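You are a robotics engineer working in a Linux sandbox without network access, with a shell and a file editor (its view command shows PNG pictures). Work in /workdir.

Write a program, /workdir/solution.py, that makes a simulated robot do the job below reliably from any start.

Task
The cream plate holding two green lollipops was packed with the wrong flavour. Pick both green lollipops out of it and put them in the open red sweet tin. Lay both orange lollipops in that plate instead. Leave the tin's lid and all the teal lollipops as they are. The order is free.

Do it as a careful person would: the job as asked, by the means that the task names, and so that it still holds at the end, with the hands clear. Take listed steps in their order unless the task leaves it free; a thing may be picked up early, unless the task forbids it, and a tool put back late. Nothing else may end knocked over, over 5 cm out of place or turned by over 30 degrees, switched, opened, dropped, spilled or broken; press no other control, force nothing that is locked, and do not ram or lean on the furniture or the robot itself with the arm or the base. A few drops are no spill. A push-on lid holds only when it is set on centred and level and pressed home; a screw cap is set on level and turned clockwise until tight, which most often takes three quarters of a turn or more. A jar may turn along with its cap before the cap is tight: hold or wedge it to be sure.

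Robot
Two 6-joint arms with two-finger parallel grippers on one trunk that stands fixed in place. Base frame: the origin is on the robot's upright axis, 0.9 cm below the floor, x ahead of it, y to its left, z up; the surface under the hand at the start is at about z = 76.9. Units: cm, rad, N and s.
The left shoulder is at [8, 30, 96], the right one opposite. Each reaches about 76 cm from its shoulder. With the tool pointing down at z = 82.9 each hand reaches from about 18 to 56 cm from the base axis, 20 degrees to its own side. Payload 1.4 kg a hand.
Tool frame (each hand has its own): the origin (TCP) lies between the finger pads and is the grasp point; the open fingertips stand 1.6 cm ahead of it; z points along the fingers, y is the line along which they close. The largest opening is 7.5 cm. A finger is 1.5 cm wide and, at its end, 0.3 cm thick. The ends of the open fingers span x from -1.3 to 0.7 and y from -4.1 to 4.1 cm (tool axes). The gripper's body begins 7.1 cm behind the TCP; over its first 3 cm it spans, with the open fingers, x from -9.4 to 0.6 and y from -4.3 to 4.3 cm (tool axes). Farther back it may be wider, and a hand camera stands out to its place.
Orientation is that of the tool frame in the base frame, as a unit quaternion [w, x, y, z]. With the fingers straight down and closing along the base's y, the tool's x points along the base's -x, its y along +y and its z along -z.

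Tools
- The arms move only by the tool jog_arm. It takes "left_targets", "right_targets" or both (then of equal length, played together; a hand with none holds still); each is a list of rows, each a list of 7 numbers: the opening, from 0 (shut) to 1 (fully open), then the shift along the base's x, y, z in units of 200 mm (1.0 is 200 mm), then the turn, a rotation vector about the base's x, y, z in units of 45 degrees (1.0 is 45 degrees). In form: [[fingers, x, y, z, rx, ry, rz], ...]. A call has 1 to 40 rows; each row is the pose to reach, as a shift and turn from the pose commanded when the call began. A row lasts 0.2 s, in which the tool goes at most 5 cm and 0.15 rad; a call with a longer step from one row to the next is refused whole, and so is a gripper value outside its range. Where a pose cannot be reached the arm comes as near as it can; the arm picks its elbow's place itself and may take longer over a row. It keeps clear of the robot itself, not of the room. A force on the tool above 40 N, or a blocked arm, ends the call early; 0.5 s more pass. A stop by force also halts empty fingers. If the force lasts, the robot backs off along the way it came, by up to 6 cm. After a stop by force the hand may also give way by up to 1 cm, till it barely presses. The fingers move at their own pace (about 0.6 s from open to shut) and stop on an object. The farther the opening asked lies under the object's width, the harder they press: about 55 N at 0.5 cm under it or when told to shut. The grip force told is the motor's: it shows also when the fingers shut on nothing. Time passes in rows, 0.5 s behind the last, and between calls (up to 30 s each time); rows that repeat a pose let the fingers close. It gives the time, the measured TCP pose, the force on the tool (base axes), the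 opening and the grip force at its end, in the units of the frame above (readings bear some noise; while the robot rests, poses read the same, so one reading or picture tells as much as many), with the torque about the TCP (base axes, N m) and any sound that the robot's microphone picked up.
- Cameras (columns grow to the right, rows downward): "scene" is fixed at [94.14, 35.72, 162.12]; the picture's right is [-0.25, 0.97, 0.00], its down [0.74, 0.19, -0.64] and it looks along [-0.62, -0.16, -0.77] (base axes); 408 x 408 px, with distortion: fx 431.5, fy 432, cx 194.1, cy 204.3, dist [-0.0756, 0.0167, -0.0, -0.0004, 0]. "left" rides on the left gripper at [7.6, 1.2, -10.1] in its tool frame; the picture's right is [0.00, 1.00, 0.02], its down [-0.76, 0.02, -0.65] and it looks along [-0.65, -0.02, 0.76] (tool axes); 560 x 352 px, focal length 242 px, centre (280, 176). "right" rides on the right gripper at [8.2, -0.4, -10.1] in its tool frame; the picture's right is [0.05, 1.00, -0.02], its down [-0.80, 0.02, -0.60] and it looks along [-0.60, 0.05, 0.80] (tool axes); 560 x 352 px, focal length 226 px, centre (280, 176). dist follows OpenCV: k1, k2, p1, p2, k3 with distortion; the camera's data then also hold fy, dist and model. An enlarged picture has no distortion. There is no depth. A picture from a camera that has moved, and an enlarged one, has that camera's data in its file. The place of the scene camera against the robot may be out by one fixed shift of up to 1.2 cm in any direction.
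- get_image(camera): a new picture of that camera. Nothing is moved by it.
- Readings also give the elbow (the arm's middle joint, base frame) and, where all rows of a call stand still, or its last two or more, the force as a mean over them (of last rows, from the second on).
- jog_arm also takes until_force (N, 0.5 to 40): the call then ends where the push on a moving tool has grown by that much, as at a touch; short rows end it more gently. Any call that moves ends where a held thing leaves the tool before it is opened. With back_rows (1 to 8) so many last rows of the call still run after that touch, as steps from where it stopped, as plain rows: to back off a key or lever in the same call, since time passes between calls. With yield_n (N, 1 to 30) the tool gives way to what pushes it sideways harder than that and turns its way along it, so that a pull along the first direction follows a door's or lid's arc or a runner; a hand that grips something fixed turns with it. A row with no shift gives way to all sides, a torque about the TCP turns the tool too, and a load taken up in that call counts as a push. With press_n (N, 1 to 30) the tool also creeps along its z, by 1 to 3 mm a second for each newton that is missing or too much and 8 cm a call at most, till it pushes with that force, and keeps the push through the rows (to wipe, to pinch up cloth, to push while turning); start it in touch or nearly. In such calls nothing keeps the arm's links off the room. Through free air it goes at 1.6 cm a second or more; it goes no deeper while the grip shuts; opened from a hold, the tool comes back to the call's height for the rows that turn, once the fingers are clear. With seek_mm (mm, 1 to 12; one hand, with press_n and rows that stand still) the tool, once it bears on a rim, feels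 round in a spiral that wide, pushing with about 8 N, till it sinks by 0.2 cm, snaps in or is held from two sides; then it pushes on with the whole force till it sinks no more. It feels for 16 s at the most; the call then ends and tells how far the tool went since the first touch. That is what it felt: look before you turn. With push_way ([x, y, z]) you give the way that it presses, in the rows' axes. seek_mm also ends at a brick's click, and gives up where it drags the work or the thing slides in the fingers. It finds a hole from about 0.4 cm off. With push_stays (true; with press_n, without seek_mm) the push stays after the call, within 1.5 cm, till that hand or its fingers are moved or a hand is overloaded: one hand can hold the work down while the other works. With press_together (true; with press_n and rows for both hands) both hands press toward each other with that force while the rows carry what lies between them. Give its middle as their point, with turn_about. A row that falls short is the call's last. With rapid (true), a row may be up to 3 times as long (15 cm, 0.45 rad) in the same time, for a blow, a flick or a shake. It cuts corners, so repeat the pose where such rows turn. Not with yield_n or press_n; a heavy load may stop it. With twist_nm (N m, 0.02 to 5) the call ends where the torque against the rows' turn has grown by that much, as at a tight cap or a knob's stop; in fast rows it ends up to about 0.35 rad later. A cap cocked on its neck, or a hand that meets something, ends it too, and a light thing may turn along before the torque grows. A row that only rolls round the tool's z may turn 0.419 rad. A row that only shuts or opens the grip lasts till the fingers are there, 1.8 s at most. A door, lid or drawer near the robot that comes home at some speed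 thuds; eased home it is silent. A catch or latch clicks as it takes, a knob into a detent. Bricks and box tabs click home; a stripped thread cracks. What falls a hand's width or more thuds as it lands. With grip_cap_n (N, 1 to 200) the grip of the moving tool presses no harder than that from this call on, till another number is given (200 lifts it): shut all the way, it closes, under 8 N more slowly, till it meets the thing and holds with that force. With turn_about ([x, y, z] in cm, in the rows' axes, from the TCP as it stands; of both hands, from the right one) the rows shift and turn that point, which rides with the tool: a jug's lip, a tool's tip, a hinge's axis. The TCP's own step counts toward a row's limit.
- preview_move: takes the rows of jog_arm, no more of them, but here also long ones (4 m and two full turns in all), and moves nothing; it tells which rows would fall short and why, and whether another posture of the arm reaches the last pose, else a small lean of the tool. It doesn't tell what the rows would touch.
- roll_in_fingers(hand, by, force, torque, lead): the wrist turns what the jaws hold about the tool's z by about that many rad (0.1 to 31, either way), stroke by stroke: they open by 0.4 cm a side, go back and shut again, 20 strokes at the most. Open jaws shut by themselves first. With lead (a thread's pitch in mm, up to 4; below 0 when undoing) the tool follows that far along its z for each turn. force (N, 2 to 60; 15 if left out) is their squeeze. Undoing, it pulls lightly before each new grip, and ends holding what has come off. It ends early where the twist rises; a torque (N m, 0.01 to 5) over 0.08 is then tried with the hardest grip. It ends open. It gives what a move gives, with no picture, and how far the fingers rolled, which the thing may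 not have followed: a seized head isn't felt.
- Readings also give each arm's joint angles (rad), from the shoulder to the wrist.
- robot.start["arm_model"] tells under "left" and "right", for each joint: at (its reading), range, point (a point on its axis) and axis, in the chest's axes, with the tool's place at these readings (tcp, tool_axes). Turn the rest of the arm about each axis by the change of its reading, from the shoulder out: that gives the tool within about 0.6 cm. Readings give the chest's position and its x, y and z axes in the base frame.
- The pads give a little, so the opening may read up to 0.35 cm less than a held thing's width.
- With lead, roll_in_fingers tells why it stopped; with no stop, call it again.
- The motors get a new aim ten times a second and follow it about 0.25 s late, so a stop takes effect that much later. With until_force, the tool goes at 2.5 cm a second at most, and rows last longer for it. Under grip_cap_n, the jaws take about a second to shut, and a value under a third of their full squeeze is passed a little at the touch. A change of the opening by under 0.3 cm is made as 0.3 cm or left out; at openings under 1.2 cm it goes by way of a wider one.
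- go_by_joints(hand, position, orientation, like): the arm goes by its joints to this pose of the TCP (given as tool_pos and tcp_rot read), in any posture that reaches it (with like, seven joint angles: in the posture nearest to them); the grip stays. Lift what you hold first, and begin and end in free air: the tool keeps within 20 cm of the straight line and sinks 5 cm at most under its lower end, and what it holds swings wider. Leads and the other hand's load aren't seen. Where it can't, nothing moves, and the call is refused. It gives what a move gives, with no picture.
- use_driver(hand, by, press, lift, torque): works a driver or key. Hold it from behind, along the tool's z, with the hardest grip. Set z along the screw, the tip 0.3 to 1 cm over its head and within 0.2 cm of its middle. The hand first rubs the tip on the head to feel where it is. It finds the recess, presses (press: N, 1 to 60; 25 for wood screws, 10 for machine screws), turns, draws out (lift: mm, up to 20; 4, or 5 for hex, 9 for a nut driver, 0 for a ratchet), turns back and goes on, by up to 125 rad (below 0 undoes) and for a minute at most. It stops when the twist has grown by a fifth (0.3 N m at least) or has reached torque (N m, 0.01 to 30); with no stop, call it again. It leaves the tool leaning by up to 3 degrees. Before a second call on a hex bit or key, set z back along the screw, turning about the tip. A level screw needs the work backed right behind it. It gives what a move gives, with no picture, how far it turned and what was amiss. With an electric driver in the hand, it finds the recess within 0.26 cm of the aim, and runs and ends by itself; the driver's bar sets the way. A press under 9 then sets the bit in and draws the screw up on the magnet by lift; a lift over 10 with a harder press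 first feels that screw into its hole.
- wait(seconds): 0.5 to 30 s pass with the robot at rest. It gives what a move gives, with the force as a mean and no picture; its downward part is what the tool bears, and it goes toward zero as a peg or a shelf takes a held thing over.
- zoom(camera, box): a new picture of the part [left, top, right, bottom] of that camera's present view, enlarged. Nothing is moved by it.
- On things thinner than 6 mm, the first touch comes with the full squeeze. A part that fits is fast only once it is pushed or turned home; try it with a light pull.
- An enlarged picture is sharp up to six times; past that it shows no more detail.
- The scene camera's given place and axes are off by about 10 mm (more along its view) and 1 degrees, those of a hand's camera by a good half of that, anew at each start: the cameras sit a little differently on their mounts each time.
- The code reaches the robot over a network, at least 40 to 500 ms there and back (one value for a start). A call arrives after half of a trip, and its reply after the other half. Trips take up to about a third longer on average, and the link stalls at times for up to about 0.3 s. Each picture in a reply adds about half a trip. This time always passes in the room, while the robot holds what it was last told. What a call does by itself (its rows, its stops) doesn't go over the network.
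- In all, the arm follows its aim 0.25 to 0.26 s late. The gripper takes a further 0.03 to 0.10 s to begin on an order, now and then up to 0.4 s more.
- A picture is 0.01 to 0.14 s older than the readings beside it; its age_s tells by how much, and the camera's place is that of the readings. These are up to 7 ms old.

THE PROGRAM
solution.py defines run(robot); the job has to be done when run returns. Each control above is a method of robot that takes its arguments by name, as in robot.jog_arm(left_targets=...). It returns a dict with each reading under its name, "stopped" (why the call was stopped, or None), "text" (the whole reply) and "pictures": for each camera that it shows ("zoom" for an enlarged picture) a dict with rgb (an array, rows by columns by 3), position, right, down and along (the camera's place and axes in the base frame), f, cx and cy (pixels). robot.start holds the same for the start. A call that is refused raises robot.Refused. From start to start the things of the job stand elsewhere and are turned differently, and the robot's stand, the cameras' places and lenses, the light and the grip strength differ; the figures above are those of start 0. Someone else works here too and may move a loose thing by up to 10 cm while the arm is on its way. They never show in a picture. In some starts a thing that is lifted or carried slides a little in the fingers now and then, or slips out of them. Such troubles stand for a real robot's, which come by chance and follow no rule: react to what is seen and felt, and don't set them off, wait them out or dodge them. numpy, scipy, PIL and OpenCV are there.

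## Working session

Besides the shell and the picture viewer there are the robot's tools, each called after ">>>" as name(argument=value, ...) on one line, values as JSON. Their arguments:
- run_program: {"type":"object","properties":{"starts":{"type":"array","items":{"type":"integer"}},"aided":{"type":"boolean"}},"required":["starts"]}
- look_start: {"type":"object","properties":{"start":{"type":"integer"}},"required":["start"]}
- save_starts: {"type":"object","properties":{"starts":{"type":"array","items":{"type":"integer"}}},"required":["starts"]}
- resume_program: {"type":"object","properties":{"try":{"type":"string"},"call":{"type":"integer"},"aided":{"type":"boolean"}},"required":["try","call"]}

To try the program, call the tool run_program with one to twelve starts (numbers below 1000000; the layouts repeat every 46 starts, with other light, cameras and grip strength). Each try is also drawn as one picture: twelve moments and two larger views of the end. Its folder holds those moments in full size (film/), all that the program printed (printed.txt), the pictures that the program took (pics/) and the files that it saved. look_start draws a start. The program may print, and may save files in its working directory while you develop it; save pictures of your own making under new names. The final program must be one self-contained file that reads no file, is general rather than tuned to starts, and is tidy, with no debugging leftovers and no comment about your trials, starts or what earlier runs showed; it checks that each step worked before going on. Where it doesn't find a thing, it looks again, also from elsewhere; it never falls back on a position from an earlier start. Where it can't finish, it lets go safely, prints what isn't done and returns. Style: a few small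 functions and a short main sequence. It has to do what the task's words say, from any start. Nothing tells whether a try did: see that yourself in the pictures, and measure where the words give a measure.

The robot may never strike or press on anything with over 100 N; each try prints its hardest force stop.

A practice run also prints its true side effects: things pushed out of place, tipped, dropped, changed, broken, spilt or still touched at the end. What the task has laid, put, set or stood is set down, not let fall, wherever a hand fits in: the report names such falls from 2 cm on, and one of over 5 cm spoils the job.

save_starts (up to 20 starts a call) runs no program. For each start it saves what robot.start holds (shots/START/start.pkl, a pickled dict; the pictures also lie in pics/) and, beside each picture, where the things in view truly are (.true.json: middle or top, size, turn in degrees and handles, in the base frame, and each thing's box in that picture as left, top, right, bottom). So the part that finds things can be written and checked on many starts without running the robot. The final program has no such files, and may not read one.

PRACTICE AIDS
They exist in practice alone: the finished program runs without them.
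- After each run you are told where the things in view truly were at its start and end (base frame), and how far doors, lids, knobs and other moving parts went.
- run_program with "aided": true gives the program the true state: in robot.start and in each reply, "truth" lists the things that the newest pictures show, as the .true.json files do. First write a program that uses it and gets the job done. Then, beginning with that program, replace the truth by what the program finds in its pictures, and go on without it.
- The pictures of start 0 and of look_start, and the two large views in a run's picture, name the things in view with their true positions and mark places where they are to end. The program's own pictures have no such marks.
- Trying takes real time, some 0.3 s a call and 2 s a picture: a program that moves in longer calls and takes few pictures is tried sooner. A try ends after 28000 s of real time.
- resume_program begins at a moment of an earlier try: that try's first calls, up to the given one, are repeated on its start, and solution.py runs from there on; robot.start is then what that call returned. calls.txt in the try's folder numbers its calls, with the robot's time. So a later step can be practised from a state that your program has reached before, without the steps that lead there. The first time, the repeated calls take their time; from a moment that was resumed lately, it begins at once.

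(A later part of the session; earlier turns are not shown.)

```bash
cd /workdir && sed -n 440,870p dev/main.py
```

```text
        picture = self.robot.get_image(camera=self.hand)["pictures"][self.hand]
        return View(picture, self.R @ self.camera_error, self.masks.get(self.gap))

    def calibrate(self):
        """Looks at its own fingers against the far wall, to learn where the camera sits and what they hide."""
        for tilt, height in ((1.15, 112), (1.6, 122), (0.9, 108)):
            self.travel(np.array([47, 0.8 * self.home[1], height]), hand_rotation(0, (0, tilt, 0)), self.home[2])
            masks = {}
            for gap in (0, WIDE):
                self.grip(gap)
                view = self.look()
                fingers = finger_mask(view, self.tip)
                masks[gap] = cv2.dilate(fingers.astype(np.uint8), np.ones((7, 7))) > 0
            error = camera_error(view, fingers, self.tip, self.R)
            if error is not None:
                self.camera_error, self.masks = error, masks
                break
        self.park()


def vantage(point, R, distance, height):
    """Where the fingertips are when the hand's camera sees the point from that distance, clear of the fingers."""
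    tip = point[:3] - R @ (TIP_TO_CAMERA + distance * np.array([-0.42, 0, 0.91]))
    return at_height(tip, max(tip[2], point[2] + height))


# ---------------------------------------------------------------- planning

LEANS = np.radians([(half_turn, tilt, side) for half_turn in (0, 180) for tilt in (0, 10, 18, 25, 30, 35, 40, 45)
                    for side in (-45, -38, -30, -20, -10, 0, 10, 20, 30, 38, 45)])
LEAN_COST = (LEANS[:, 1] / 0.5) ** 2 + (LEANS[:, 2] / 0.4) ** 2 + (np.hypot(LEANS[:, 1], LEANS[:, 2]) / 0.62) ** 6
# The cost of setting a lollipop down under another lean than it was taken with, which leaves it aslant.
LEAN_CHANGE = np.abs(LEANS[:, None] - LEANS)
SLANT_COST = ((LEAN_CHANGE / (1, 0.17, 0.24)) ** 2).sum(-1) + 100 * (LEAN_CHANGE > (0, 0.27, 0.36)).any(-1)
IMPOSSIBLE = 60


def grip_point(pose):
    return along(pose, GRIP_AT) - THICKNESS / 2 * UP


def crowding(world, tip, R):
    """The cost of having the hand near the table, the plate or the tin, or out beyond the things of the job."""
    points = tip[:, None] + (HULL[:, :3] - TIP) @ R.transpose(0, 2, 1)
    z, r = points[..., 2] - np.minimum(world.plate[2], tip[:, 2:]), apart(points, world.plate)
    plate = np.maximum(r - PLATE_RADIUS, z - np.interp(r, (5.5, 8, PLATE_RADIUS), (0.4, 2.1, PLATE_HEIGHT)))
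    tin = np.maximum(np.abs(apart(points, world.tin) - TIN_RADIUS), z - TIN_HEIGHT) - 0.4
    room = (np.minimum(z, np.minimum(plate, tin)) - HULL[:, 3]).min(-1)
    beyond = world.corner[1] - 10 - (points[..., 1] - HULL[:, 3]).min(-1)
    return 1.5 * np.maximum(0, 1.5 - room) ** 2 + 100 * (room < -0.3) + 0.5 * np.maximum(0, beyond)


def reach_costs(world, hand, poses):
    """[pose, lean]: the cost of having the hand at a lollipop's stick, and of lifting it out from there."""
    R = hand_rotation(poses[:, 3, None], LEANS)
    tip = np.broadcast_to(grip_point(poses)[:, None], R.shape[:-1])
    in_tin = apart(tip, world.tin) < TIN_RADIUS
    spare = np.minimum(spare_reach(hand, tip, R), spare_reach(hand, tip + (1.5 + 4 * in_tin[..., None]) * UP, R))
    blind = in_tin & (LEANS[:, 0] == 0)  # without the half turn the wrapper hides the tin from the camera
    cost, within = np.full(spare.shape, 100.0), (spare > 0) & ~blind
    cost[within] = 0.15 * np.maximum(0, 2.5 - spare[within]) ** 2 + crowding(world, tip[within], R[within])
    return cost


def spot_costs(world, hand, spots):
    """[spot, lean]: the cost of setting down there. A spot is (x, y, z, yaw, its own cost)."""
    return reach_costs(world, hand, spots) + spots[:, 4, None] + 0.1 * LEAN_COST


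def carry_costs(world, poses, spots):
    """[pose, hand, lean]: the cost of taking a lollipop with that hand and lean to the best of the spots."""
    return np.stack([reach_costs(world, hand, poses) + LEAN_COST + (SLANT_COST + spot_costs(world, hand, spots).min(0)).min(1)
                     for hand in SHOULDER], 1)


def tin_spots(world):
    """Level on top of the pile, wrapper on wrappers."""
    yaws = np.radians(np.arange(0, 360, 10))
    off = np.abs(wrap(yaws - world.pile_yaw))
    height = PILE_HEIGHT + THICKNESS * (max(0, 2 - len(world.green)) + 0.5)
    heads = world.tin + height * UP - PILE_OFFSET * 0.4 * (heading(world.pile_yaw) + heading(yaws))
    return np.column_stack([heads - HEAD_AT * heading(yaws), yaws, np.minimum((off / 0.5) ** 2 + (off / 0.7) ** 6, 40)])


def overlap(spots, lollipops, discs=(), margin=0.0):
    """How much a lollipop on each spot, with the fingers at its stick, runs into other lollipops and (middle, radius) discs."""
    discs = list(discs) + [(along(pose, at), size) for pose in lollipops for at, size in ((HEAD_AT, 3.2), (2.5, 0.5), (4.8, 0.5))]
    return sum((np.maximum(0, size + radius + margin - apart(along(spots, at), middle)) ** 2
                for at, size in ((HEAD_AT, 3.2), (GRIP_AT, 1.6), (4.8, 0.8)) for middle, radius in discs), np.zeros(len(spots)))


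def plate_spots(world):
    """On the plate's floor, to one side of its middle and clear of what lies there."""
    sides, yaws = (values.ravel() for values in np.meshgrid((-3, 0, 3), np.radians(np.arange(0, 360, 15))))
    spots = np.column_stack([world.plate + UP + heading(yaws) + sides[:, None] * heading(yaws + np.pi / 2), yaws])
    cost = 2.0 * (sides == 0) + 0.4 * overlap(spots, world.laid())
    return np.column_stack([spots, np.minimum(cost, 10)])


def table_spots(world, goal):
    """On the free table, from where a new grip takes the lollipop on to the goal."""
    spots = np.array([np.append(place, yaw) for place in world.free for yaw in np.radians(np.arange(0, 360, 30))]).reshape(-1, 4)
    cost = 0.5 * overlap(spots, world.green + world.orange, [(world.plate, PLATE_RADIUS), (world.tin, TIN_RADIUS)], 3.5)
    cost += 2 + 0.02 * apart(spots, world.plate)
    best = np.argsort(cost)[:300]
    onward = carry_costs(world, spots[best] + (1.5, 0, 0, 0), goal).min((1, 2))
    return np.column_stack([spots[best], cost[best] + onward])


def spots_for(world, colour, place):
    goal = tin_spots(world) if colour == "green" else plate_spots(world)
    return table_spots(world, goal) if place == "table" else goal


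def plan_pick(world, colour, pose, last=(None, None, None), loyalty=0.0):
    """The best (hand, lean, place) for carrying that lollipop, or None. The last plan and its hand each count for so much less."""
    plans = {}
    for place in ("tin" if colour == "green" else "plate", "table"):
        if place != "table" or (world.free and (min(plans.values()) > 4 or last[2] == "table")):
            costs = carry_costs(world, pose[None], spots_for(world, colour, place))[0]
            for hand, row in zip(SHOULDER, costs):
                row += sum(1.5 * (SLANT_COST[lean] < 2) for other, lean in world.tried if other == hand)
                plans.update({(hand, lean, place): cost for lean, cost in enumerate(row)})
    best = min(plans, key=lambda plan: plans[plan] - loyalty * (plan == last) - loyalty * (plan[0] == last[0]))
    if best != last: dbg.say('plan', colour, pose[:4], best, np.degrees(LEANS[best[1]]), 'cost %.1f' % plans[best])  #D
    return best if plans[best] < IMPOSSIBLE else None


def plan_put(world, hand, lean, spots):
    """The best of the spots for a lollipop held with that lean and the hand's rotation there, or None."""
    costs = spot_costs(world, hand, spots) + SLANT_COST[lean]
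    spot, lean = np.unravel_index(costs.argmin(), costs.shape)
    dbg.put = "yaw %.0f lean %s cost %.1f" % (np.degrees(spots[spot, 3]), np.degrees(LEANS[lean]), costs.min())  #D
    return (spots[spot], hand_rotation(spots[spot, 3], LEANS[lean])) if costs.min() < IMPOSSIBLE else None


# ---------------------------------------------------------------- surveying

class World:
    """What is known of the table. The greens are those outside the tin; corner is the least x and y of the things."""

    def __init__(self):
        self.plate = self.tin = self.pile_yaw = self.corner = None
        self.green, self.orange, self.free, self.tried = [], [], [], []
        self.scene_error, self.tinned = np.zeros(3), 0

    def shift(self, error):
        """Moves everything to agree with what a hand's camera has seen, unless a thing itself must have moved."""
        if apart(self.scene_error, -error) < 7.5:
            for point in [self.scene_error, self.corner, self.plate, self.tin] + self.green + self.orange + self.free:
                point[:3] += error

    def in_plate(self, pose):
        return apart(pose, self.plate) < 6.5

    def laid(self):
        return [pose for pose in self.orange if self.in_plate(pose)]

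    def all_found(self):
        return self.corner is not None and len(self.green) + self.tinned >= 2 and len(self.orange) >= 2

    def jobs(self):
        oranges = [] if any(map(self.in_plate, self.green)) else self.orange
        return [("green", pose) for pose in self.green] + [("orange", pose) for pose in oranges if not self.in_plate(pose)]

    def undone(self):
        checks = (("the plate was not found", self.plate is None), ("the tin was not found", self.tin is None),
                  ("not both green lollipops are in the tin", self.green or self.tinned < 2),
                  ("not both orange lollipops are in the plate", len(self.laid()) < 2))
        return [words for words, failed in checks if failed]


def close_up(robot, camera, shift, view, point):
    """An enlarged picture of the 22 cm round a point."""
    size, half = np.array(view.rgb.shape[1::-1]), 11 * view.pixels_per_cm(point)
    middle = np.clip(view.project(point[:3]), 0, size)
    box = np.clip([middle - half, middle + half], 0, size).astype(int).ravel().tolist()
    return View(robot.zoom(camera=camera, box=box)["pictures"]["zoom"], shift)


def free_places(view, world):
    """Places on the table that are well in view, no farther out than the things of the job, and clear of the red lid."""
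    places = grid(np.array([46, 3, world.plate[2] + THICKNESS / 2]), 10, 45, 5).reshape(-1, 3)
    red = likeness(view.sample(places[:, None] + np.concatenate([radius * ROUND for radius in (2, 4, 6, 8)])), "red")
    return list(places[((red < 0.7).mean(1) > 0.98) & (places[:, :2] > world.corner[:2] + (-7.5, 2)).all(1)
                       & (off_tin(view, world.tin, places) > TIN_RADIUS + 5)])


def look_over(robot, camera, world):
    """Adds to the world what one camera sees on the table."""
    shift, doubt = (world.scene_error, 0.2) if camera == "scene" else (0.0, 1.0)
    view = View(robot.get_image(camera=camera)["pictures"][camera], shift)
    area = WORK_AREA + shift
    for name in ("plate", "tin"):
        if camera == "scene" or getattr(world, name) is None:
            foot = find_vessel(view, name, area, (22, 56), doubt)
            setattr(world, name, getattr(world, name) if foot is None else foot)
    if world.plate is None or world.tin is None:
        return
    ground = grid(at_height(area, world.plate[2] + THICKNESS), 29, 60, 0.25)
    for colour, poses in (("green", world.green), ("orange", world.orange)):
        like = np.nan_to_num(likeness(view.sample(ground), colour)) * (off_tin(view, world.tin, ground) > TIN_RADIUS)
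        while len(poses) < 2 and (head := densest(like, ground)) is not None:
            least = 3 if camera == "scene" else 4.5
            for pose in find_lollipops(close_up(robot, camera, shift, view, head), colour, head, 8, doubt):
                if off_tin(view, world.tin, along(pose, HEAD_AT)) > TIN_RADIUS and \
                        all(apart(along(pose, HEAD_AT), along(other, HEAD_AT)) > least for other in poses):
                    poses.append(pose)
            like[apart(ground, head) < 7] = 0
    if world.corner is None:
        world.corner = np.min([thing[:3] for thing in [world.plate, world.tin] + world.orange], 0)
        world.corner[1] = min(world.corner[1], SHOULDER["right"][1])
        world.pile_yaw = find_pile_yaw(close_up(robot, camera, shift, view, world.tin + 4 * UP), world.tin)
    world.free = world.free or free_places(view, world)
    dbg.world(camera, world)  #D


def survey(robot, arms, world):
    """Looks over the table with the hands out of the way; where something is missing, with the hands' cameras too."""
    for arm in arms.values():
        arm.park()
    world.green, world.orange, world.free = [], [], []
    look_over(robot, "scene", world)
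    for arm, ahead in [(arm, ahead) for ahead in (3, 19) for arm in arms.values()]:
        if world.all_found():
            break
        arm.move(arm.home * [1, 0.45, 1] + [ahead, 0, 0])
        look_over(robot, arm.hand, world)
        arm.park()


# ---------------------------------------------------------------- carrying

def sight(arm, world, colour, pose):
    """That lollipop as the hand's camera sees it now, or None."""
    seen = [other for other in find_lollipops(arm.look(), colour, pose, 13, 2.0) if apart(other, world.tin) > TIN_RADIUS
            and all(apart(other, pose) < apart(other, laid) for laid in world.laid())]
    return min(seen, key=lambda other: apart(other, pose), default=None)


def approach(arms, world, colour, pose):
    """Brings a hand over the lollipop, looking and planning anew until both agree. Gives the plan and the pose, or None."""
    plan, close, pose = plan_pick(world, colour, pose), False, pose.copy()
    for looks in range(1, 8):
        if plan is None:
            return None, None
        arm, R = arms[plan[0]], hand_rotation(pose[3], LEANS[plan[1]])
        low_finger = WIDE / 2 * abs(R[2, 1])
        if close:
            arm.move(vantage(pose, R, 17, 3 + low_finger), R)
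        else:
            for other in arms.values():
                if other is not arm:
                    other.park()
            arm.travel(vantage(pose, R, 24, 9 + low_finger), R, world.plate[2] + 15)
        seen = sight(arm, world, colour, pose)
        if seen is None:
            break
        error = seen[:3] - pose[:3]
        dbg.say('  seen', 'close' if close else 'far', error, np.degrees([wrap(seen[3] - pose[3]), *seen[4:]]).round())  #D
        if apart(pose, world.plate) < PLATE_RADIUS:
            world.shift(error)
        last, plan = plan, plan_pick(world, colour, seen, plan, loyalty=1.2 * looks)
        steady = plan == last and abs(wrap(seen[3] - pose[3])) < 0.3
        if steady and close and np.linalg.norm(error) < 2:
            return plan, seen
        pose, close = seen, steady and (not close or np.linalg.norm(error) < 4)
    return plan, None


def take(arm, pose, lean, gap):
    """Pinches the stick with the fingertips on the surface and lifts it. Gives the wrapper's middle in the hand, or None."""
    R = hand_rotation(pose[3], LEANS[lean])
    point = grip_point(pose) + at_height(0.45 * gap * R[2, 1] * R[:, 1], 0)  # the lower finger sweeps the stick in
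    arm.gap, low_finger = gap, gap / 2 * abs(R[2, 1])
    arm.move(point + (3.5 + low_finger) * UP, R)
    if not arm.lower(point + low_finger * UP, 2.5) and arm.tip[2] > point[2] + 1.5:
        return None
    for arm.gap in (1.3, 0):
        arm.move(arm.aim - (0.05 + low_finger / 2) * UP)
    arm.grip(0)
    dbg.say('  shut', (arm.tip - point) @ turn('Z', pose[3]), 'F', arm.push, dbg.flush())  #D
    stick = heading(pose[3])
    head = ((along(pose, HEAD_AT) - arm.tip) @ stick * stick + THICKNESS / 2 * UP) @ arm.R
    arm.move(at_height(arm.aim, point[2] + 4), step=2)
    dbg.say('  lifted', arm.opening, dbg.held(arm, head))  #D
    return head if arm.holds() else None


def droops(arm, view, lean):
    """Whether the wrapper has swung down in the fingers, which turns the stick's pale end out of its place."""
    stick, _, up = (arm.R @ hand_rotation(0, LEANS[lean]).T).T
    rgb = view.sample(arm.tip + 0.3 * up + np.linspace(1.4, 2.1, 8)[:, None, None] * stick
                      + np.linspace(-0.35, 0.35, 11)[:, None] * arm.R[:, 1])
    paleness = np.nan_to_num(rgb.min(-1) / (rgb.max(-1) + 1e-3), nan=1)
    dbg.say('  pale %.2f' % np.percentile(paleness, 25, axis=0).max())  #D
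    return np.percentile(paleness, 25, axis=0).max() < 0.55


def has_moved(robot, world, place):
    """Looks whether someone has moved the plate or the tin since the survey, and follows it if so."""
    view = View(robot.get_image(camera="scene")["pictures"]["scene"], world.scene_error)
    foot = getattr(world, place)
    seen = find_vessel(view, place, foot, (12, 12), 0.2)
    dbg.say('  scene', place, None if seen is None else seen - foot, dbg.quality())  #D
    if seen is None or apart(seen, foot) < 2:
        return False
    for point in [foot] + (world.laid() if place == "plate" else []):
        point[:3] += seen - foot
    return True


def hover(arm, world, colour, lean, place, head):
    """Brings the lollipop over its spot, looking and planning anew until both agree. Gives the spot and the rotation, or None."""
    height = CARRY_HEIGHT
    for _ in range(6):
        put = plan_put(world, arm.hand, lean, spots_for(world, colour, place))
        if put is None:
            break
        spot, R = put
        over = at_height(along(spot, HEAD_AT) - R @ head, world.plate[2] + height)
        arm.travel(over, R, over[2])
        if arm.blocked or not arm.holds():
            break
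        if place != "table" and height == CARRY_HEIGHT and has_moved(arm.robot, world, place):
            continue
        if place != "tin":
            return put
        view = arm.look()
        seen = find_vessel(view, "tin", world.tin, (6, 6), 1.2, least=0.55)
        dbg.say('  aim', height, None if seen is None else seen - world.tin, dbg.quality())  #D
        if seen is None or droops(arm, view, lean):
            break
        error = seen - world.tin
        world.shift(error)
        world.tin[:], spot[:3] = seen, spot[:3] + error
        if np.linalg.norm(error) < 1.5:
            if height < CARRY_HEIGHT:
                return put
            height = TIN_HEIGHT + 3.5
    return None


def release(arm, world):
    arm.grip(1.6)
    arm.move(at_height(arm.aim, world.plate[2] + 12), step=2)


def set_down(arm, world, spot, R, head):
    """Lays the lollipop on that spot and lets go. Tells whether the hand got there; if not, it holds on."""
    tip, in_tin = along(spot, HEAD_AT) - R @ head, apart(spot, world.tin) < TIN_RADIUS
    if not in_tin:
        tip[2] = max(tip[2], grip_point(spot)[2])
        arm.travel(at_height(tip, world.plate[2] + 6), R, world.plate[2] + CARRY_HEIGHT)
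    if not arm.holds() or apart(arm.tip, tip) > 4:
        return False
    dbg.say('  over', dbg.put, dbg.held(arm, head))  #D
    if arm.lower(tip, -0.45 if in_tin else 6, gently=in_tin):
        arm.ease_off()
    elif arm.holds() and arm.tip[2] > tip[2] + 1.5:
        return False
    dbg.say('  down', arm.tip - tip, arm.opening, dbg.flush(), dbg.held(arm, head))  #D
    release(arm, world)
    return True


def let_go(arm, world):
    """Lowers what the hand still holds onto whatever is below."""
    if arm.holds():
        arm.lower(at_height(arm.tip, world.plate[2]), 3)
        release(arm, world)


def carry(arms, world, colour, pose):
    """Takes one lollipop to where it belongs, or to the table for a better grip, or else back. Tells whether that worked."""
    plan, pose = approach(arms, world, colour, pose)
    if plan is None:
        return False
    hand, lean, place = plan
    world.tried.append((hand, lean))
    arm = arms[hand]
    head = None if pose is None else take(arm, pose, lean, gap=2.4 if world.in_plate(pose) else 3.0)
    if head is None:
        return False
    put = hover(arm, world, colour, lean, place, head)
    done = put is not None and set_down(arm, world, *put, head)
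    if not done and arm.holds():
        set_down(arm, world, pose, hand_rotation(pose[3], LEANS[lean]), head)
        let_go(arm, world)
    world.tinned += done and place == "tin"
    return done


def repack(robot, arms, world):
    """Carries one lollipop after another, looking over the table each time to see what is left to do."""
    misses = 0
    for _ in range(24):
        jobs = world.jobs()
        if not jobs or misses > 7:
            break
        if carry(arms, world, *jobs[misses % len(jobs)]):
            misses, world.tried = 0, []
        else:
            misses += 1
            dbg.say('MISS', misses)  #D
        survey(robot, arms, world)


def run(robot):
    robot = dbg.start(robot)  #D
    arms, world = {hand: Arm(robot, hand) for hand in SHOULDER}, World()
    try:
        for arm in arms.values():
            arm.park()
        for arm in arms.values():
            arm.calibrate()
        survey(robot, arms, world)
        repack(robot, arms, world)
    except robot.Refused as refusal:
        print("The robot refused a call:", refusal)
        for arm in arms.values():
            let_go(arm, world)
    print("Not done: " + "; ".join(world.undone()) + "." if world.undone() else "Done.")
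    dbg.end()  #D
```

```bash
cd /workdir && cut -c1-220 runs/018_start77/log.txt | head -170; cat runs/018_start77/printed.txt | tail -5
```

```text
   13 camera error [-0.18  0.68  0.57]
   24 camera error [-0.92 -0.23  0.19]
   29 TRUE [('plate', [46.6, -0.9], -101.0)]
   29 WORLD scene plate [47.48  0.5  75.81] tin [44.38 21.63 75.54] 190 g [(48.3, -2.7, 76.6, 347), (49.4, 2.4, 76.7, 348)] o [(38.7, -21.2, 76.6, 97), (51.6, -20.9, 76.6, 247)] free 38
   29 plan green [48.28 -2.75 76.61  6.06] ('left', 26, 'table') [  0.  18. -10.] cost 5.8
   40   seen far [-1.14 -0.25 -0.72] [ 2.  1. -0.]
   43   seen close [0.58 0.14 0.32] [ 0.  1. -1.]
   56   shut [ 0.34 -0.12  0.19] F 3.2 3.4/0.2/1.2 2.4/0.1/-0.2 1.4/0.1/1.7 1.0/0.0/2.0 0.5/0.1/1.5 0.2/0.1/2.2 0.1/0.1/4.8
   57   lifted 0.32 | true-head [ 0.25 -1.2  -2.72] yaw -5.0 tilt 4 on plate [-1.74 -2.31  1.  ]
   59 STOPPED ['stopped in row 1 (left hand): the held thing left the tool; the commanded pose is now the measured one']
   64 MISS 1
   71 TRUE [('plate', [46.6, -1.0], -102.0)]
   71 WORLD scene plate [46.98  0.39 75.45] tin [43.79 21.55 75.05] 190 g [(47.4, -2.2, 76.3, 355), (48.9, 2.2, 76.3, 349)] o [(51.0, -21.0, 76.2, 247), (38.2, -21.2, 76.3, 97)] free 39
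   71 plan green [48.92  2.2  76.3   6.09] ('left', 39, 'table') [ 0. 25. 10.] cost 7.4
   82   seen far [-0.5  -0.07 -0.47] [-2.  0. -2.]
   85   seen close [ 0.39 -0.02  0.3 ] [-0.  2. -3.]
   97   shut [ 0.29 -0.18  0.17] F 5.1 3.4/0.3/1.5 2.5/0.2/2.0 1.5/0.0/2.9 0.9/0.0/1.6 0.4/0.2/0.1 0.2/0.1/2.1 0.1/0.1/5.8
   98   lifted 0.17 | true-head [-0.18 -1.03 -0.04] yaw -12.0 tilt 1 on plate [-1.2   3.15  3.8 ]
  103 STOPPED ['stopped in row 12 (left hand): the held thing left the tool; the commanded pose is now the measured one']
  107 MISS 2
  114 TRUE [('plate', [46.8, -0.8], -100.0)]
  114 WORLD scene plate [46.92  0.35 75.24] tin [43.71 21.44 74.98] 190 g [(54.3, 13.0, 76.1, 347), (47.4, -2.3, 76.0, 353)] o [(38.1, -21.4, 76.1, 97), (50.9, -21.1, 76.0, 247)] free 38
  114 plan green [54.34 12.96 76.06 -0.23] ('left', 25, 'table') [  0.  18. -20.] cost 20.2
  123 MISS 3
  128 TRUE [('plate', [46.8, -0.8], -100.0)]
  128 WORLD scene plate [46.93  0.35 75.24] tin [43.72 21.44 74.98] 190 g [(54.3, 13.0, 76.0, 347), (47.4, -2.3, 76.0, 353)] o [(38.1, -21.4, 76.1, 97), (50.9, -21.1, 76.0, 247)] free 39
  128 plan green [47.39 -2.34 75.99  6.17] ('left', 39, 'table') [ 0. 25. 10.] cost 8.8
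  140   seen far [ 0.06 -0.01 -0.37] [-3.  1. -4.]
  142   seen close [ 0.35 -0.08  0.29] [ 1.  3. -5.]
  155   shut [ 0.3 -0.2  0.5] F 6.3 2.4/0.0/1.7 1.4/0.0/1.5 0.9/0.1/1.6 0.5/0.0/3.3 0.5/0.0/3.3 0.5/0.0/4.3 0.4/0.0/6.5
  156   lifted 0.17 | true-head [-0.4  -1.07 -0.34] yaw -7.0 tilt 3 on plate [-2.53 -1.64  2.8 ]
  168   over yaw 270 lean [ 0. 25. 10.] cost 5.9 | true-head [-0.15  0.19  0.31] yaw -88.0 tilt 8
  177   down [-0.61 -0.08  0.84] 0.17 4.3/0.0/2.8 3.2/0.1/1.5 2.3/0.1/2.6 1.2/0.0/2.5 0.8/0.0/2.8 0.4/0.0/6.0 0.3/0.1/8.5 | true-head [-0.19  0.27  0.13] yaw -88.0 tilt 5
  186 TRUE [('plate', [46.9, -0.7], -100.0)]
  186 WORLD scene plate [47.39  0.27 75.11] tin [44.13 21.36 74.9 ] 190 g [(54.7, 12.9, 75.9, 347), (36.9, 34.0, 75.9, 272)] o [(38.4, -21.5, 75.9, 97), (51.3, -21.3, 75.9, 247)] free 38
  186 plan green [54.75 12.87 75.95  6.05] ('left', 25, 'table') [  0.  18. -20.] cost 17.4
  195 MISS 1
  200 TRUE [('plate', [46.9, -0.7], -100.0)]
  200 WORLD scene plate [47.39  0.27 75.1 ] tin [44.12 21.34 74.88] 190 g [(54.7, 12.9, 75.9, 347), (36.9, 34.1, 75.9, 271)] o [(38.4, -21.5, 75.9, 97), (51.3, -21.2, 75.9, 247)] free 38
  200 plan green [36.93 34.05 75.87  4.74] ('left', 93, 'tin') [180.   0.   0.] cost 0.0
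  209   seen far [-1.86 -1.88 -0.2 ] [-1. -1. -2.]
  209 plan green [35.07 32.18 75.67  4.72] ('left', 92, 'tin') [180.   0. -10.] cost 0.3
  214   seen far [ 0.09  0.02 -0.52] [ 0. -2. -4.]
  216   seen close [0.24 0.22 0.3 ] [ 1. -3. -3.]
  226   shut [ 0.04 -0.06  0.14] F 6.9 3.6/0.3/0.6 2.7/0.1/3.0 1.8/0.3/2.3 1.3/0.1/1.5 0.8/0.1/1.7 0.3/0.0/2.5 0.2/0.0/8.6
  227   lifted 0.17 | true-head [0.02 0.61 0.36] yaw -88.0 tilt 1
  232   scene tin [-0.26 -0.17 -0.37] q 1.39
  232   aim 16.0 [-1.12 -1.01  0.02] q 0.87
  232   pale 0.94
  234   scene tin [-0.22 -0.13 -0.3 ] q 1.39
  234   aim 16.0 [0.08 0.13 0.06] q 0.85
  234   pale 0.95
  236   aim 11.5 [ 0.28 -0.03 -0.28] q 0.97
  236   pale 0.93
  236   over yaw 190 lean [180.   0. -10.] cost 0.0 | true-head [0.39 0.11 0.  ] yaw -169.0 tilt 6 in tin [ 1.61  0.41 12.1 ]
  247   down [-0.56  0.01  1.05] 0.17 5.1/0.0/1.6 4.0/0.1/2.0 3.1/0.0/3.4 2.1/0.1/3.1 1.1/0.0/1.8 0.7/0.1/2.5 0.6/0.2/5.2 | true-head [ 0.39  0.09 -0.07] yaw -169.0 tilt 5 in tin [1.21 0.31 4.8 ]
  255 TRUE [('plate', [46.9, -0.7], -100.0)]
  255 WORLD scene plate [46.64 -0.63 74.91] tin [43.39 20.49 74.7 ] 190 g [(54.0, 11.9, 75.7, 347)] o [(37.7, -22.4, 75.7, 97), (50.5, -22.2, 75.7, 247)] free 36
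  255 plan green [53.99 11.94 75.72  6.06] ('left', 25, 'table') [  0.  18. -20.] cost 7.6
  264 MISS 1
  270 TRUE [('plate', [46.9, -0.7], -100.0)]
  270 WORLD scene plate [46.64 -0.62 74.91] tin [43.42 20.51 74.74] 190 g [(54.0, 12.0, 75.7, 347)] o [(37.7, -22.4, 75.8, 97), (50.5, -22.2, 75.7, 247)] free 36
  270 plan orange [ 37.69 -22.42  75.75   1.7 ] ('right', 93, 'plate') [180.   0.   0.] cost 0.0
  280   seen far [ 0.03 -0.5  -0.25] [-1. -1. -2.]
  283   seen close [ 2.89 -5.43 -0.23] [-1.  0.  0.]
  288   seen far [ 0.61 -1.12  0.66] [ 3.  1. -2.]
  290   seen close [ 0.13 -0.12  0.02] [-0. -0. -2.]
  301   shut [ 0.01  0.33 -0.1 ] F 7.9 3.2/0.2/2.5 2.1/0.0/1.9 1.2/0.1/2.8 0.7/0.0/2.8 0.2/0.1/2.4 -0.1/0.1/5.3 -0.1/0.1/7.3
  302   lifted 0.17 | true-head [ 0.04 -0.14  0.03] yaw 99.0 tilt 1
  306   scene plate [-0.06 -0.15 -0.16] q 1.71
  309   over yaw 105 lean [180.   0.   0.] cost 0.0 | true-head [ 0.1  -0.12 -0.25] yaw 106.0 tilt 1 on plate [-2.21 -1.87  6.4 ]
  320   down [-0.53 -0.39  1.12] 0.17 4.4/0.2/1.5 3.2/0.1/1.6 2.2/0.1/1.4 1.2/0.0/2.5 1.0/0.2/1.5 0.7/0.2/2.9 0.7/0.2/4.8 | true-head [ 0.15 -0.19 -0.32] yaw 105.0 tilt 6 on plate [-3.14 -2.18  1.2 ]
  331 TRUE [('plate', [46.8, -0.9], -100.0)]
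  331 WORLD scene plate [46.59 -0.67 74.98] tin [43.45 20.5  74.75] 190 g [(54.0, 12.0, 75.8, 347)] o [(43.0, -0.9, 75.8, 103), (50.6, -22.1, 75.7, 247)] free 36
  331 plan green [54.01 12.   75.81  6.06] ('left', 25, 'table') [  0.  18. -20.] cost 7.0
  340 MISS 1
  346 TRUE [('plate', [46.8, -0.9], -100.0)]
  346 WORLD scene plate [46.59 -0.67 74.97] tin [43.42 20.5  74.73] 190 g [(54.0, 12.0, 75.8, 347)] o [(43.0, -0.9, 75.8, 103), (50.6, -22.1, 75.7, 247)] free 36
  346 plan orange [ 50.55 -22.09  75.73   4.31] ('right', 104, 'plate') [180.  10.   0.] cost 0.1
  355   seen far [ 0.35  0.32 -0.56] [ 0.  1. -1.]
  357   seen close [ 0.01 -0.31  0.23] [ 0.  1. -1.]
  366   shut [ 0.01 -0.74  0.5 ] F 6.8 3.1/0.1/-1.6 2.7/0.3/0.4 2.2/0.3/1.5 1.4/0.2/1.4 0.8/0.0/2.2 0.6/0.1/2.7 0.5/0.1/6.1
  368   lifted 0.17 | true-head [ 0.   -0.13 -0.1 ] yaw -113.0 tilt 0
  371   scene plate [-0.05 -0.08 -0.12] q 1.64
  374   over yaw 255 lean [180.  10.   0.] cost 0.0 | true-head [-0.   -0.22 -0.15] yaw -105.0 tilt 2 on plate [3.46 0.48 6.7 ]
  384   down [-0.59 -0.44  0.91] 0.17 4.2/0.2/1.9 3.2/0.1/1.7 2.3/0.1/1.2 1.1/0.1/1.2 0.7/0.1/1.4 0.7/0.2/3.3 0.6/0.1/5.2 | true-head [-0.06 -0.24 -0.21] yaw -105.0 tilt 2 on plate [ 2.46 -0.02  1.1 ]
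  393 TRUE [('plate', [46.7, -1.0], -101.0)]
  393 WORLD scene plate [46.59 -0.7  74.99] tin [43.46 20.49 74.75] 190 g [(54.0, 12.0, 75.8, 347)] o [(42.9, -0.9, 75.8, 101), (48.2, -3.3, 75.7, 254)] free 36
  393 plan green [54.01 12.   75.81  6.06] ('left', 25, 'table') [  0.  18. -20.] cost 7.0
  402 MISS 1
  408 TRUE [('plate', [46.7, -1.0], -101.0)]
  408 WORLD scene plate [46.59 -0.69 74.99] tin [43.47 20.5  74.77] 190 g [(54.0, 12.0, 75.8, 347)] o [(42.9, -0.9, 75.8, 101), (48.2, -3.3, 75.7, 254)] free 36
  408 plan green [54.02 12.01 75.83 -0.22] ('left', 25, 'table') [  0.  18. -20.] cost 8.5
  418 MISS 2
  423 TRUE [('plate', [46.7, -1.0], -101.0)]
  423 WORLD scene plate [46.58 -0.7  74.99] tin [43.47 20.51 74.78] 190 g [(54.0, 12.0, 75.8, 347)] o [(42.9, -0.9, 75.8, 101), (48.2, -3.3, 75.7, 254)] free 36
  423 plan green [54.01 12.   75.81  6.06] ('left', 29, 'table') [ 0. 18. 20.] cost 9.4
  434   seen far [-0.19  0.73 -0.74] [-2.  2. -1.]
  434 plan green [53.83 12.72 75.07 -0.26] ('left', 58, 'table') [  0.  35. -20.] cost 9.7
  440 MISS 3
  449 TRUE [('plate', [46.7, -1.0], -101.0)]
  449 WORLD scene plate [46.59 -0.68 75.01] tin [43.38 20.52 74.7 ] 190 g [(54.0, 12.0, 75.8, 347)] o [(42.9, -0.9, 75.8, 101), (48.2, -3.3, 75.8, 254)] free 36
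  449 plan green [54.02 12.01 75.82 -0.22] ('left', 29, 'table') [ 0. 18. 20.] cost 9.4
  458   seen far [-0.18  0.65 -0.84] [-2.  1. -1.]
  458 plan green [53.84 12.66 74.98  6.02] ('left', 26, 'table') [  0.  18. -10.] cost 10.3
  464 MISS 4
  471 TRUE [('plate', [46.7, -1.0], -101.0)]
  471 WORLD scene plate [46.58 -0.7  74.98] tin [43.46 20.49 74.75] 190 g [(54.0, 12.0, 75.8, 347)] o [(42.9, -0.9, 75.8, 101), (48.2, -3.3, 75.7, 254)] free 36
  471 plan green [54.01 11.99 75.81  6.06] ('left', 29, 'table') [ 0. 18. 20.] cost 9.7
  481   seen far [-0.23  0.57 -0.72] [-2.  2. -1.]
  481 plan green [53.79 12.57 75.09  6.03] ('left', 30, 'table') [ 0. 18. 30.] cost 11.2
  485   seen far [-0.09  0.13  0.26] [ 0.  3. -1.]
  488   seen close [0.69 0.1  0.06] [-0.  2. -2.]
  500   shut [0.22 0.03 0.74] F 5.4 3.2/0.1/1.1 2.4/0.2/2.1 1.3/0.2/2.1 1.4/0.1/2.4 1.1/0.3/3.2 0.8/0.4/4.8 0.7/0.4/6.4
  501   lifted 0.15 | true-head [-0.58 -1.64 -0.51] yaw 0.0 tilt 6
  503 STOPPED ['stopped in row 4 (left hand): the held thing left the tool; the commanded pose is now the measured one']
  511 MISS 5
  517 TRUE [('plate', [46.5, -1.0], -102.0)]
  517 WORLD scene plate [46.38 -0.77 74.98] tin [43.25 20.62 74.68] 190 g [(52.3, 14.1, 75.8, 33)] o [(43.0, -0.6, 75.8, 96), (48.2, -3.3, 75.7, 254)] free 37
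  517 plan green [52.32 14.14 75.78  0.57] ('left', 28, 'table') [ 0. 18. 10.] cost 9.0
  529   seen far [-0.68  0.33  0.1 ] [-2.  2.  0.]
  532   seen close [ 0.42  0.16 -0.06] [1. 2. 1.]
  545   shut [ 0.44 -0.72  0.17] F 4.6 1.9/0.1/1.5 1.8/0.1/1.3 1.2/0.0/1.0 0.6/0.2/0.2 0.3/0.0/0.9 0.2/0.3/2.9 0.2/0.3/5.3
  546   lifted 0.17 | true-head [ 0.24 -0.68 -0.35] yaw 33.0 tilt 3
  557   over yaw 210 lean [ 0. 18. 10.] cost 4.4 | true-head [-0.76 -0.86 -0.2 ] yaw -147.0 tilt 12
  571   down [-0.24  0.43  0.97] 0.17 1.9/0.1/2.2 1.4/0.1/1.1 0.9/0.1/1.6 0.8/0.1/3.3 0.8/0.2/4.0 0.8/0.3/3.1 0.8/0.7/5.8 | true-head [-0.69 -0.77 -0.21] yaw -148.0 tilt 10
  582 TRUE [('plate', [46.4, -1.0], -101.0)]
  582 WORLD scene plate [46.28 -0.75 74.98] tin [43.15 20.67 74.7 ] 190 g [(35.0, -16.8, 75.8, 212)] o [(42.9, -0.8, 75.8, 97), (48.1, -3.4, 75.7, 254)] free 37
  582 plan green [ 34.98 -16.76  75.77   3.71] ('left', 92, 'tin') [180.   0. -10.] cost 0.2
  594   seen far [-0.11  0.59  0.2 ] [-1. -1. -5.]
  595   seen close [ 0.46 -0.02 -0.21] [ 1. -0. -5.]
  605   shut [ 0.43 -0.76  0.26] F 4.9 3.3/0.2/1.7 2.5/0.2/2.5 1.4/0.1/0.9 0.9/0.1/0.7 0.2/0.2/1.0 0.1/0.1/3.2 0.1/0.1/4.1
  607   lifted 0.19 | true-head [-0.65 -1.02 -0.08] yaw -147.0 tilt 1
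  612   scene tin [-0.18 -0.17 -0.27] q 1.37
  612   aim 16.0 [-0.34  0.07  0.61] q 0.87
  612   pale 0.95
  615   aim 11.5 [ 0.39  0.03 -0.8 ] q 0.96
  615   pale 0.92
  615   over yaw 190 lean [180.   0. -10.] cost 0.0 | true-head [-0.01 -0.16  0.  ] yaw -169.0 tilt 5 in tin [ 1.31  0.11 12.6 ]
  623   down [ 0.17 -0.03  0.52] 0.19 4.9/0.1/2.6 3.9/0.1/2.3 2.9/0.0/1.2 2.0/0.0/3.8 0.9/0.0/1.3 0.6/0.1/3.5 0.5/0.2/3.6 | true-head [ 0.05 -0.19  0.16] yaw -169.0 tilt 5 in tin [1.61 0.11 5.3 ]
  631 TRUE [('plate', [46.4, -1.0], -101.0)]
  631 WORLD scene plate [46.34 -0.64 74.81] tin [43.18 20.74 74.49] 190 g [] o [(43.0, -0.7, 75.6, 97), (48.2, -3.3, 75.6, 254)] free 38
Done.
t 630.8
```

```bash
cd /workdir && ls runs/018_start77 runs/018_start77/pics | head -150 | tr '\n' ' '; echo; cat dev/pick.py; cat dev/fits.py; cat dev/dbg.py
```

```text
runs/018_start77: calls.txt film film.png fits.pkl log.txt pics printed.txt solution.py  runs/018_start77/pics: 000_left.json 000_left.png 000_right.json 000_right.png 000_scene.json 000_scene.png 009_left.json 009_left.png 011_left.json 011_left.png 018_right.json 018_right.png 020_right.json 020_right.png 024_scene.json 024_scene.png 025_zoom.json 025_zoom.png 026_zoom.json 026_zoom.png 027_zoom.json 027_zoom.png 028_zoom.json 028_zoom.png 029_scene.json 029_scene.png 033_left.json 033_left.png 035_left.json 035_left.png 050_left.json 050_left.png 060_scene.json 060_scene.png 061_zoom.json 061_zoom.png 062_zoom.json 062_zoom.png 063_zoom.json 063_zoom.png 064_scene.json 064_scene.png 068_left.json 068_left.png 070_left.json 070_left.png 085_left.json 085_left.png 095_scene.json 095_scene.png 096_zoom.json 096_zoom.png 097_zoom.json 097_zoom.png 098_zoom.json 098_zoom.png 099_zoom.json 099_zoom.png 100_scene.json 100_scene.png 103_left.json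 103_left.png 108_scene.json 108_scene.png 109_zoom.json 109_zoom.png 110_zoom.json 110_zoom.png 111_zoom.json 111_zoom.png 112_zoom.json 112_zoom.png 113_scene.json 113_scene.png 118_left.json 118_left.png 120_left.json 120_left.png 136_left.json 136_left.png 143_left.json 143_left.png 156_left.json 156_left.png 163_scene.json 163_scene.png 164_zoom.json 164_zoom.png 165_zoom.json 165_zoom.png 166_zoom.json 166_zoom.png 167_zoom.json 167_zoom.png 168_scene.json 168_scene.png 171_left.json 171_left.png 175_scene.json 175_scene.png 176_zoom.json 176_zoom.png 177_zoom.json 177_zoom.png 178_zoom.json 178_zoom.png 179_zoom.json 179_zoom.png 180_scene.json 180_scene.png 183_left.json 183_left.png 187_left.json 187_left.png 189_left.json 189_left.png 202_left.json 202_left.png 206_scene.json 206_scene.png 207_left.json 207_left.png 209_scene.json 209_scene.png 210_left.json 210_left.png 212_left.json 212_left.png 213_left.json 213_left.png 227_left.json 227_left.png 233_scene.json 233_scene.png 234_zoom.json 234_zoom.png 235_zoom.json 235_zoom.png 236_zoom.json 
import sys,glob,cv2,numpy as np
# pick.py RUNDIR cols n1 n2 ...
d=sys.argv[1]; cols=int(sys.argv[2]); fs=[glob.glob(f'{d}/pics/{int(n):03d}_*.png')[0] for n in sys.argv[3:]]
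w=1600//cols; h=w*352//560
ims=[]
for f in fs:
    im=cv2.imread(f); k=min(w/im.shape[1],h/im.shape[0]); im=cv2.resize(im,None,fx=k,fy=k,interpolation=cv2.INTER_AREA)
    o=np.zeros((h,w,3),np.uint8); o[:im.shape[0],:im.shape[1]]=im[:h,:w]
    cv2.putText(o,f.split('/')[-1][:-4],(3,15),0,0.5,(0,255,255),1); ims.append(o)
while len(ims)%cols: ims.append(np.zeros_like(ims[0]))
cv2.imwrite('/workdir/dev/m.png',np.vstack([np.hstack(ims[i:i+cols]) for i in range(0,len(ims),cols)]))
import sys,pickle,cv2,numpy as np
# fits.py 'cond' run...
L=[]
for d in sys.argv[2:]:
    for t,n,q,j,sh in pickle.load(open(d+'/fits.pkl','rb')):
        hand=sh[:2]==(352,560)
        if eval(sys.argv[1]):
            im=cv2.imdecode(j,1); cv2.putText(im,d.split('start')[-1],(235,160),0,0.45,(0,255,255),1); L.append(im)
L=L[:36]; print(len(L))
while len(L)%6: L.append(np.zeros_like(L[0]))
cv2.imwrite('/workdir/dev/m.png',np.vstack([np.hstack(L[i:i+6]) for i in range(0,len(L),6)]))
import numpy as np, cv2, pickle
np.set_printoptions(precision=2,suppress=True,linewidth=200)
S=dict(truth=None,t=0,fits=[],trace=[],robot=None); put=None
class Proxy:
    def __init__(s,r): s._r=r; s.start=r.start; s.Refused=r.Refused
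    def __getattr__(s,n):
        f=getattr(s._r,n)
        def call(**k):
            r=f(**k); S['t']=r.get('t',S['t'])
            if r.get('truth') and r.get('pictures'): S['truth']=r['truth']
            if r.get('sound'): say('SOUND',r['sound'])
            return r
        return call
def start(r):
    S.update(truth=None,t=0,fits=[],trace=[],aided='truth' in r.start,log=open('log.txt','w')); S['robot']=Proxy(r); return S['robot']
def say(*a):
    if S.get('log'): print('%5.0f'%S['t'],*a,file=S['log'],flush=True)
    else: print(*a)
def stopped(r): say('STOPPED',[l for l in r['text'].split('\n') if not l.startswith(('left_','right_','chest','t:','right joints','left joints'))])
def fit(view,name,q,pose):
    from scipy.spatial.transform import Rotation as Ro
    im=(np.nan_to_num(view.rgb,nan=.5)*255).astype(np.uint8).copy(); R=Ro.from_euler('ZYX',pose[3:]).as_matrix()
    if name in('plate','tin'):
        r,z=(12,3.4) if name=='plate' else (7.3,8); a=np.linspace(0,6.28,40); P=np.c_[r*np.cos(a),r*np.sin(a),z+0*a]
    else: P=np.array([(-5.35,-2.72,0),(-5.35,2.72,0),(1.05,2.72,0),(1.05,-2.72,0),(5.35,0,0),(2.7,0,0)])
    for u in view.project(pose[:3]+P@R.T): cv2.circle(im,tuple(int(round(x)) for x in np.clip(u,-99,9999)),3,(255,0,255),-1)
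    k=min(264/im.shape[1],166/im.shape[0]); im=cv2.resize(im,None,fx=k,fy=k,interpolation=cv2.INTER_AREA); o=np.zeros((166,264,3),np.uint8); o[:im.shape[0],:im.shape[1]]=im[:166,:264,::-1]
    cv2.putText(o,'%.0f %s %.2f'%(S['t'],name,q),(2,12),0,0.45,(0,255,255),1); S['fits'].append((S['t'],name,q,o,view.rgb.shape))
def trace(arm,tip,first=False):
    if first: S['trace']=[]
    S['trace'].append('%.1f/%.1f/%.1f'%(arm.tip[2]-tip[2],np.hypot(*(arm.tip-tip)[:2]),arm.push))
def quality(): return 'q %.2f'%S['fits'][-1][2]
def flush(): return ' '.join(S['trace'][-7:])
def held(arm,head):
    if not S['aided']: return ''
    S['robot'].get_image(camera=arm.hand); L=[t for t in S['truth'] if t['name']=='lollipop']
    if not L: return 'none'
    hd=lambda t:np.array(t['centre'])-2.15*np.array([np.cos(np.radians(t['yaw'])),np.sin(np.radians(t['yaw'])),0])
    p=arm.tip+arm.R@head; t=min(L,key=lambda t:np.linalg.norm(hd(t)-p)); T=[x for x in S['truth'] if x['name']=='sweet tin']
    s=f"| true-head {hd(t)-p} yaw {t['yaw']} tilt {t['tilt']}"
    if T and np.hypot(*(hd(t)-T[0]['centre'])[:2])<7: s+=f" in tin {hd(t)-T[0]['centre']+[0,0,4]}"
    P=[x for x in S['truth'] if x['name']=='plate']
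    if P and np.hypot(*(hd(t)-P[0]['centre'])[:2])<12: s+=f" on plate {hd(t)-P[0]['centre']+[0,0,1.7]}"
    return s
def world(camera,w):
    if S.get('aided'):
        S['robot'].get_image(camera='scene'); say('TRUE',[(t['name'],t['centre'][:2],t['yaw']) for t in S['truth'] if t['name'] in('plate',)])
    f=lambda L:[(*np.round(p[:3],1).tolist(),round(np.degrees(p[3]))%360) for p in L]
    say('WORLD',camera,'plate',w.plate,'tin',w.tin,round(np.degrees(w.pile_yaw)),'g',f(w.green),'o',f(w.orange),'free',len(w.free))
def end():
    L=[f[3] for f in S['fits']]
    pickle.dump([(t,n,q,cv2.imencode('.jpg',o)[1],sh) for t,n,q,o,sh in S['fits']],open('fits.pkl','wb'))
    print('t',S['t'])
```

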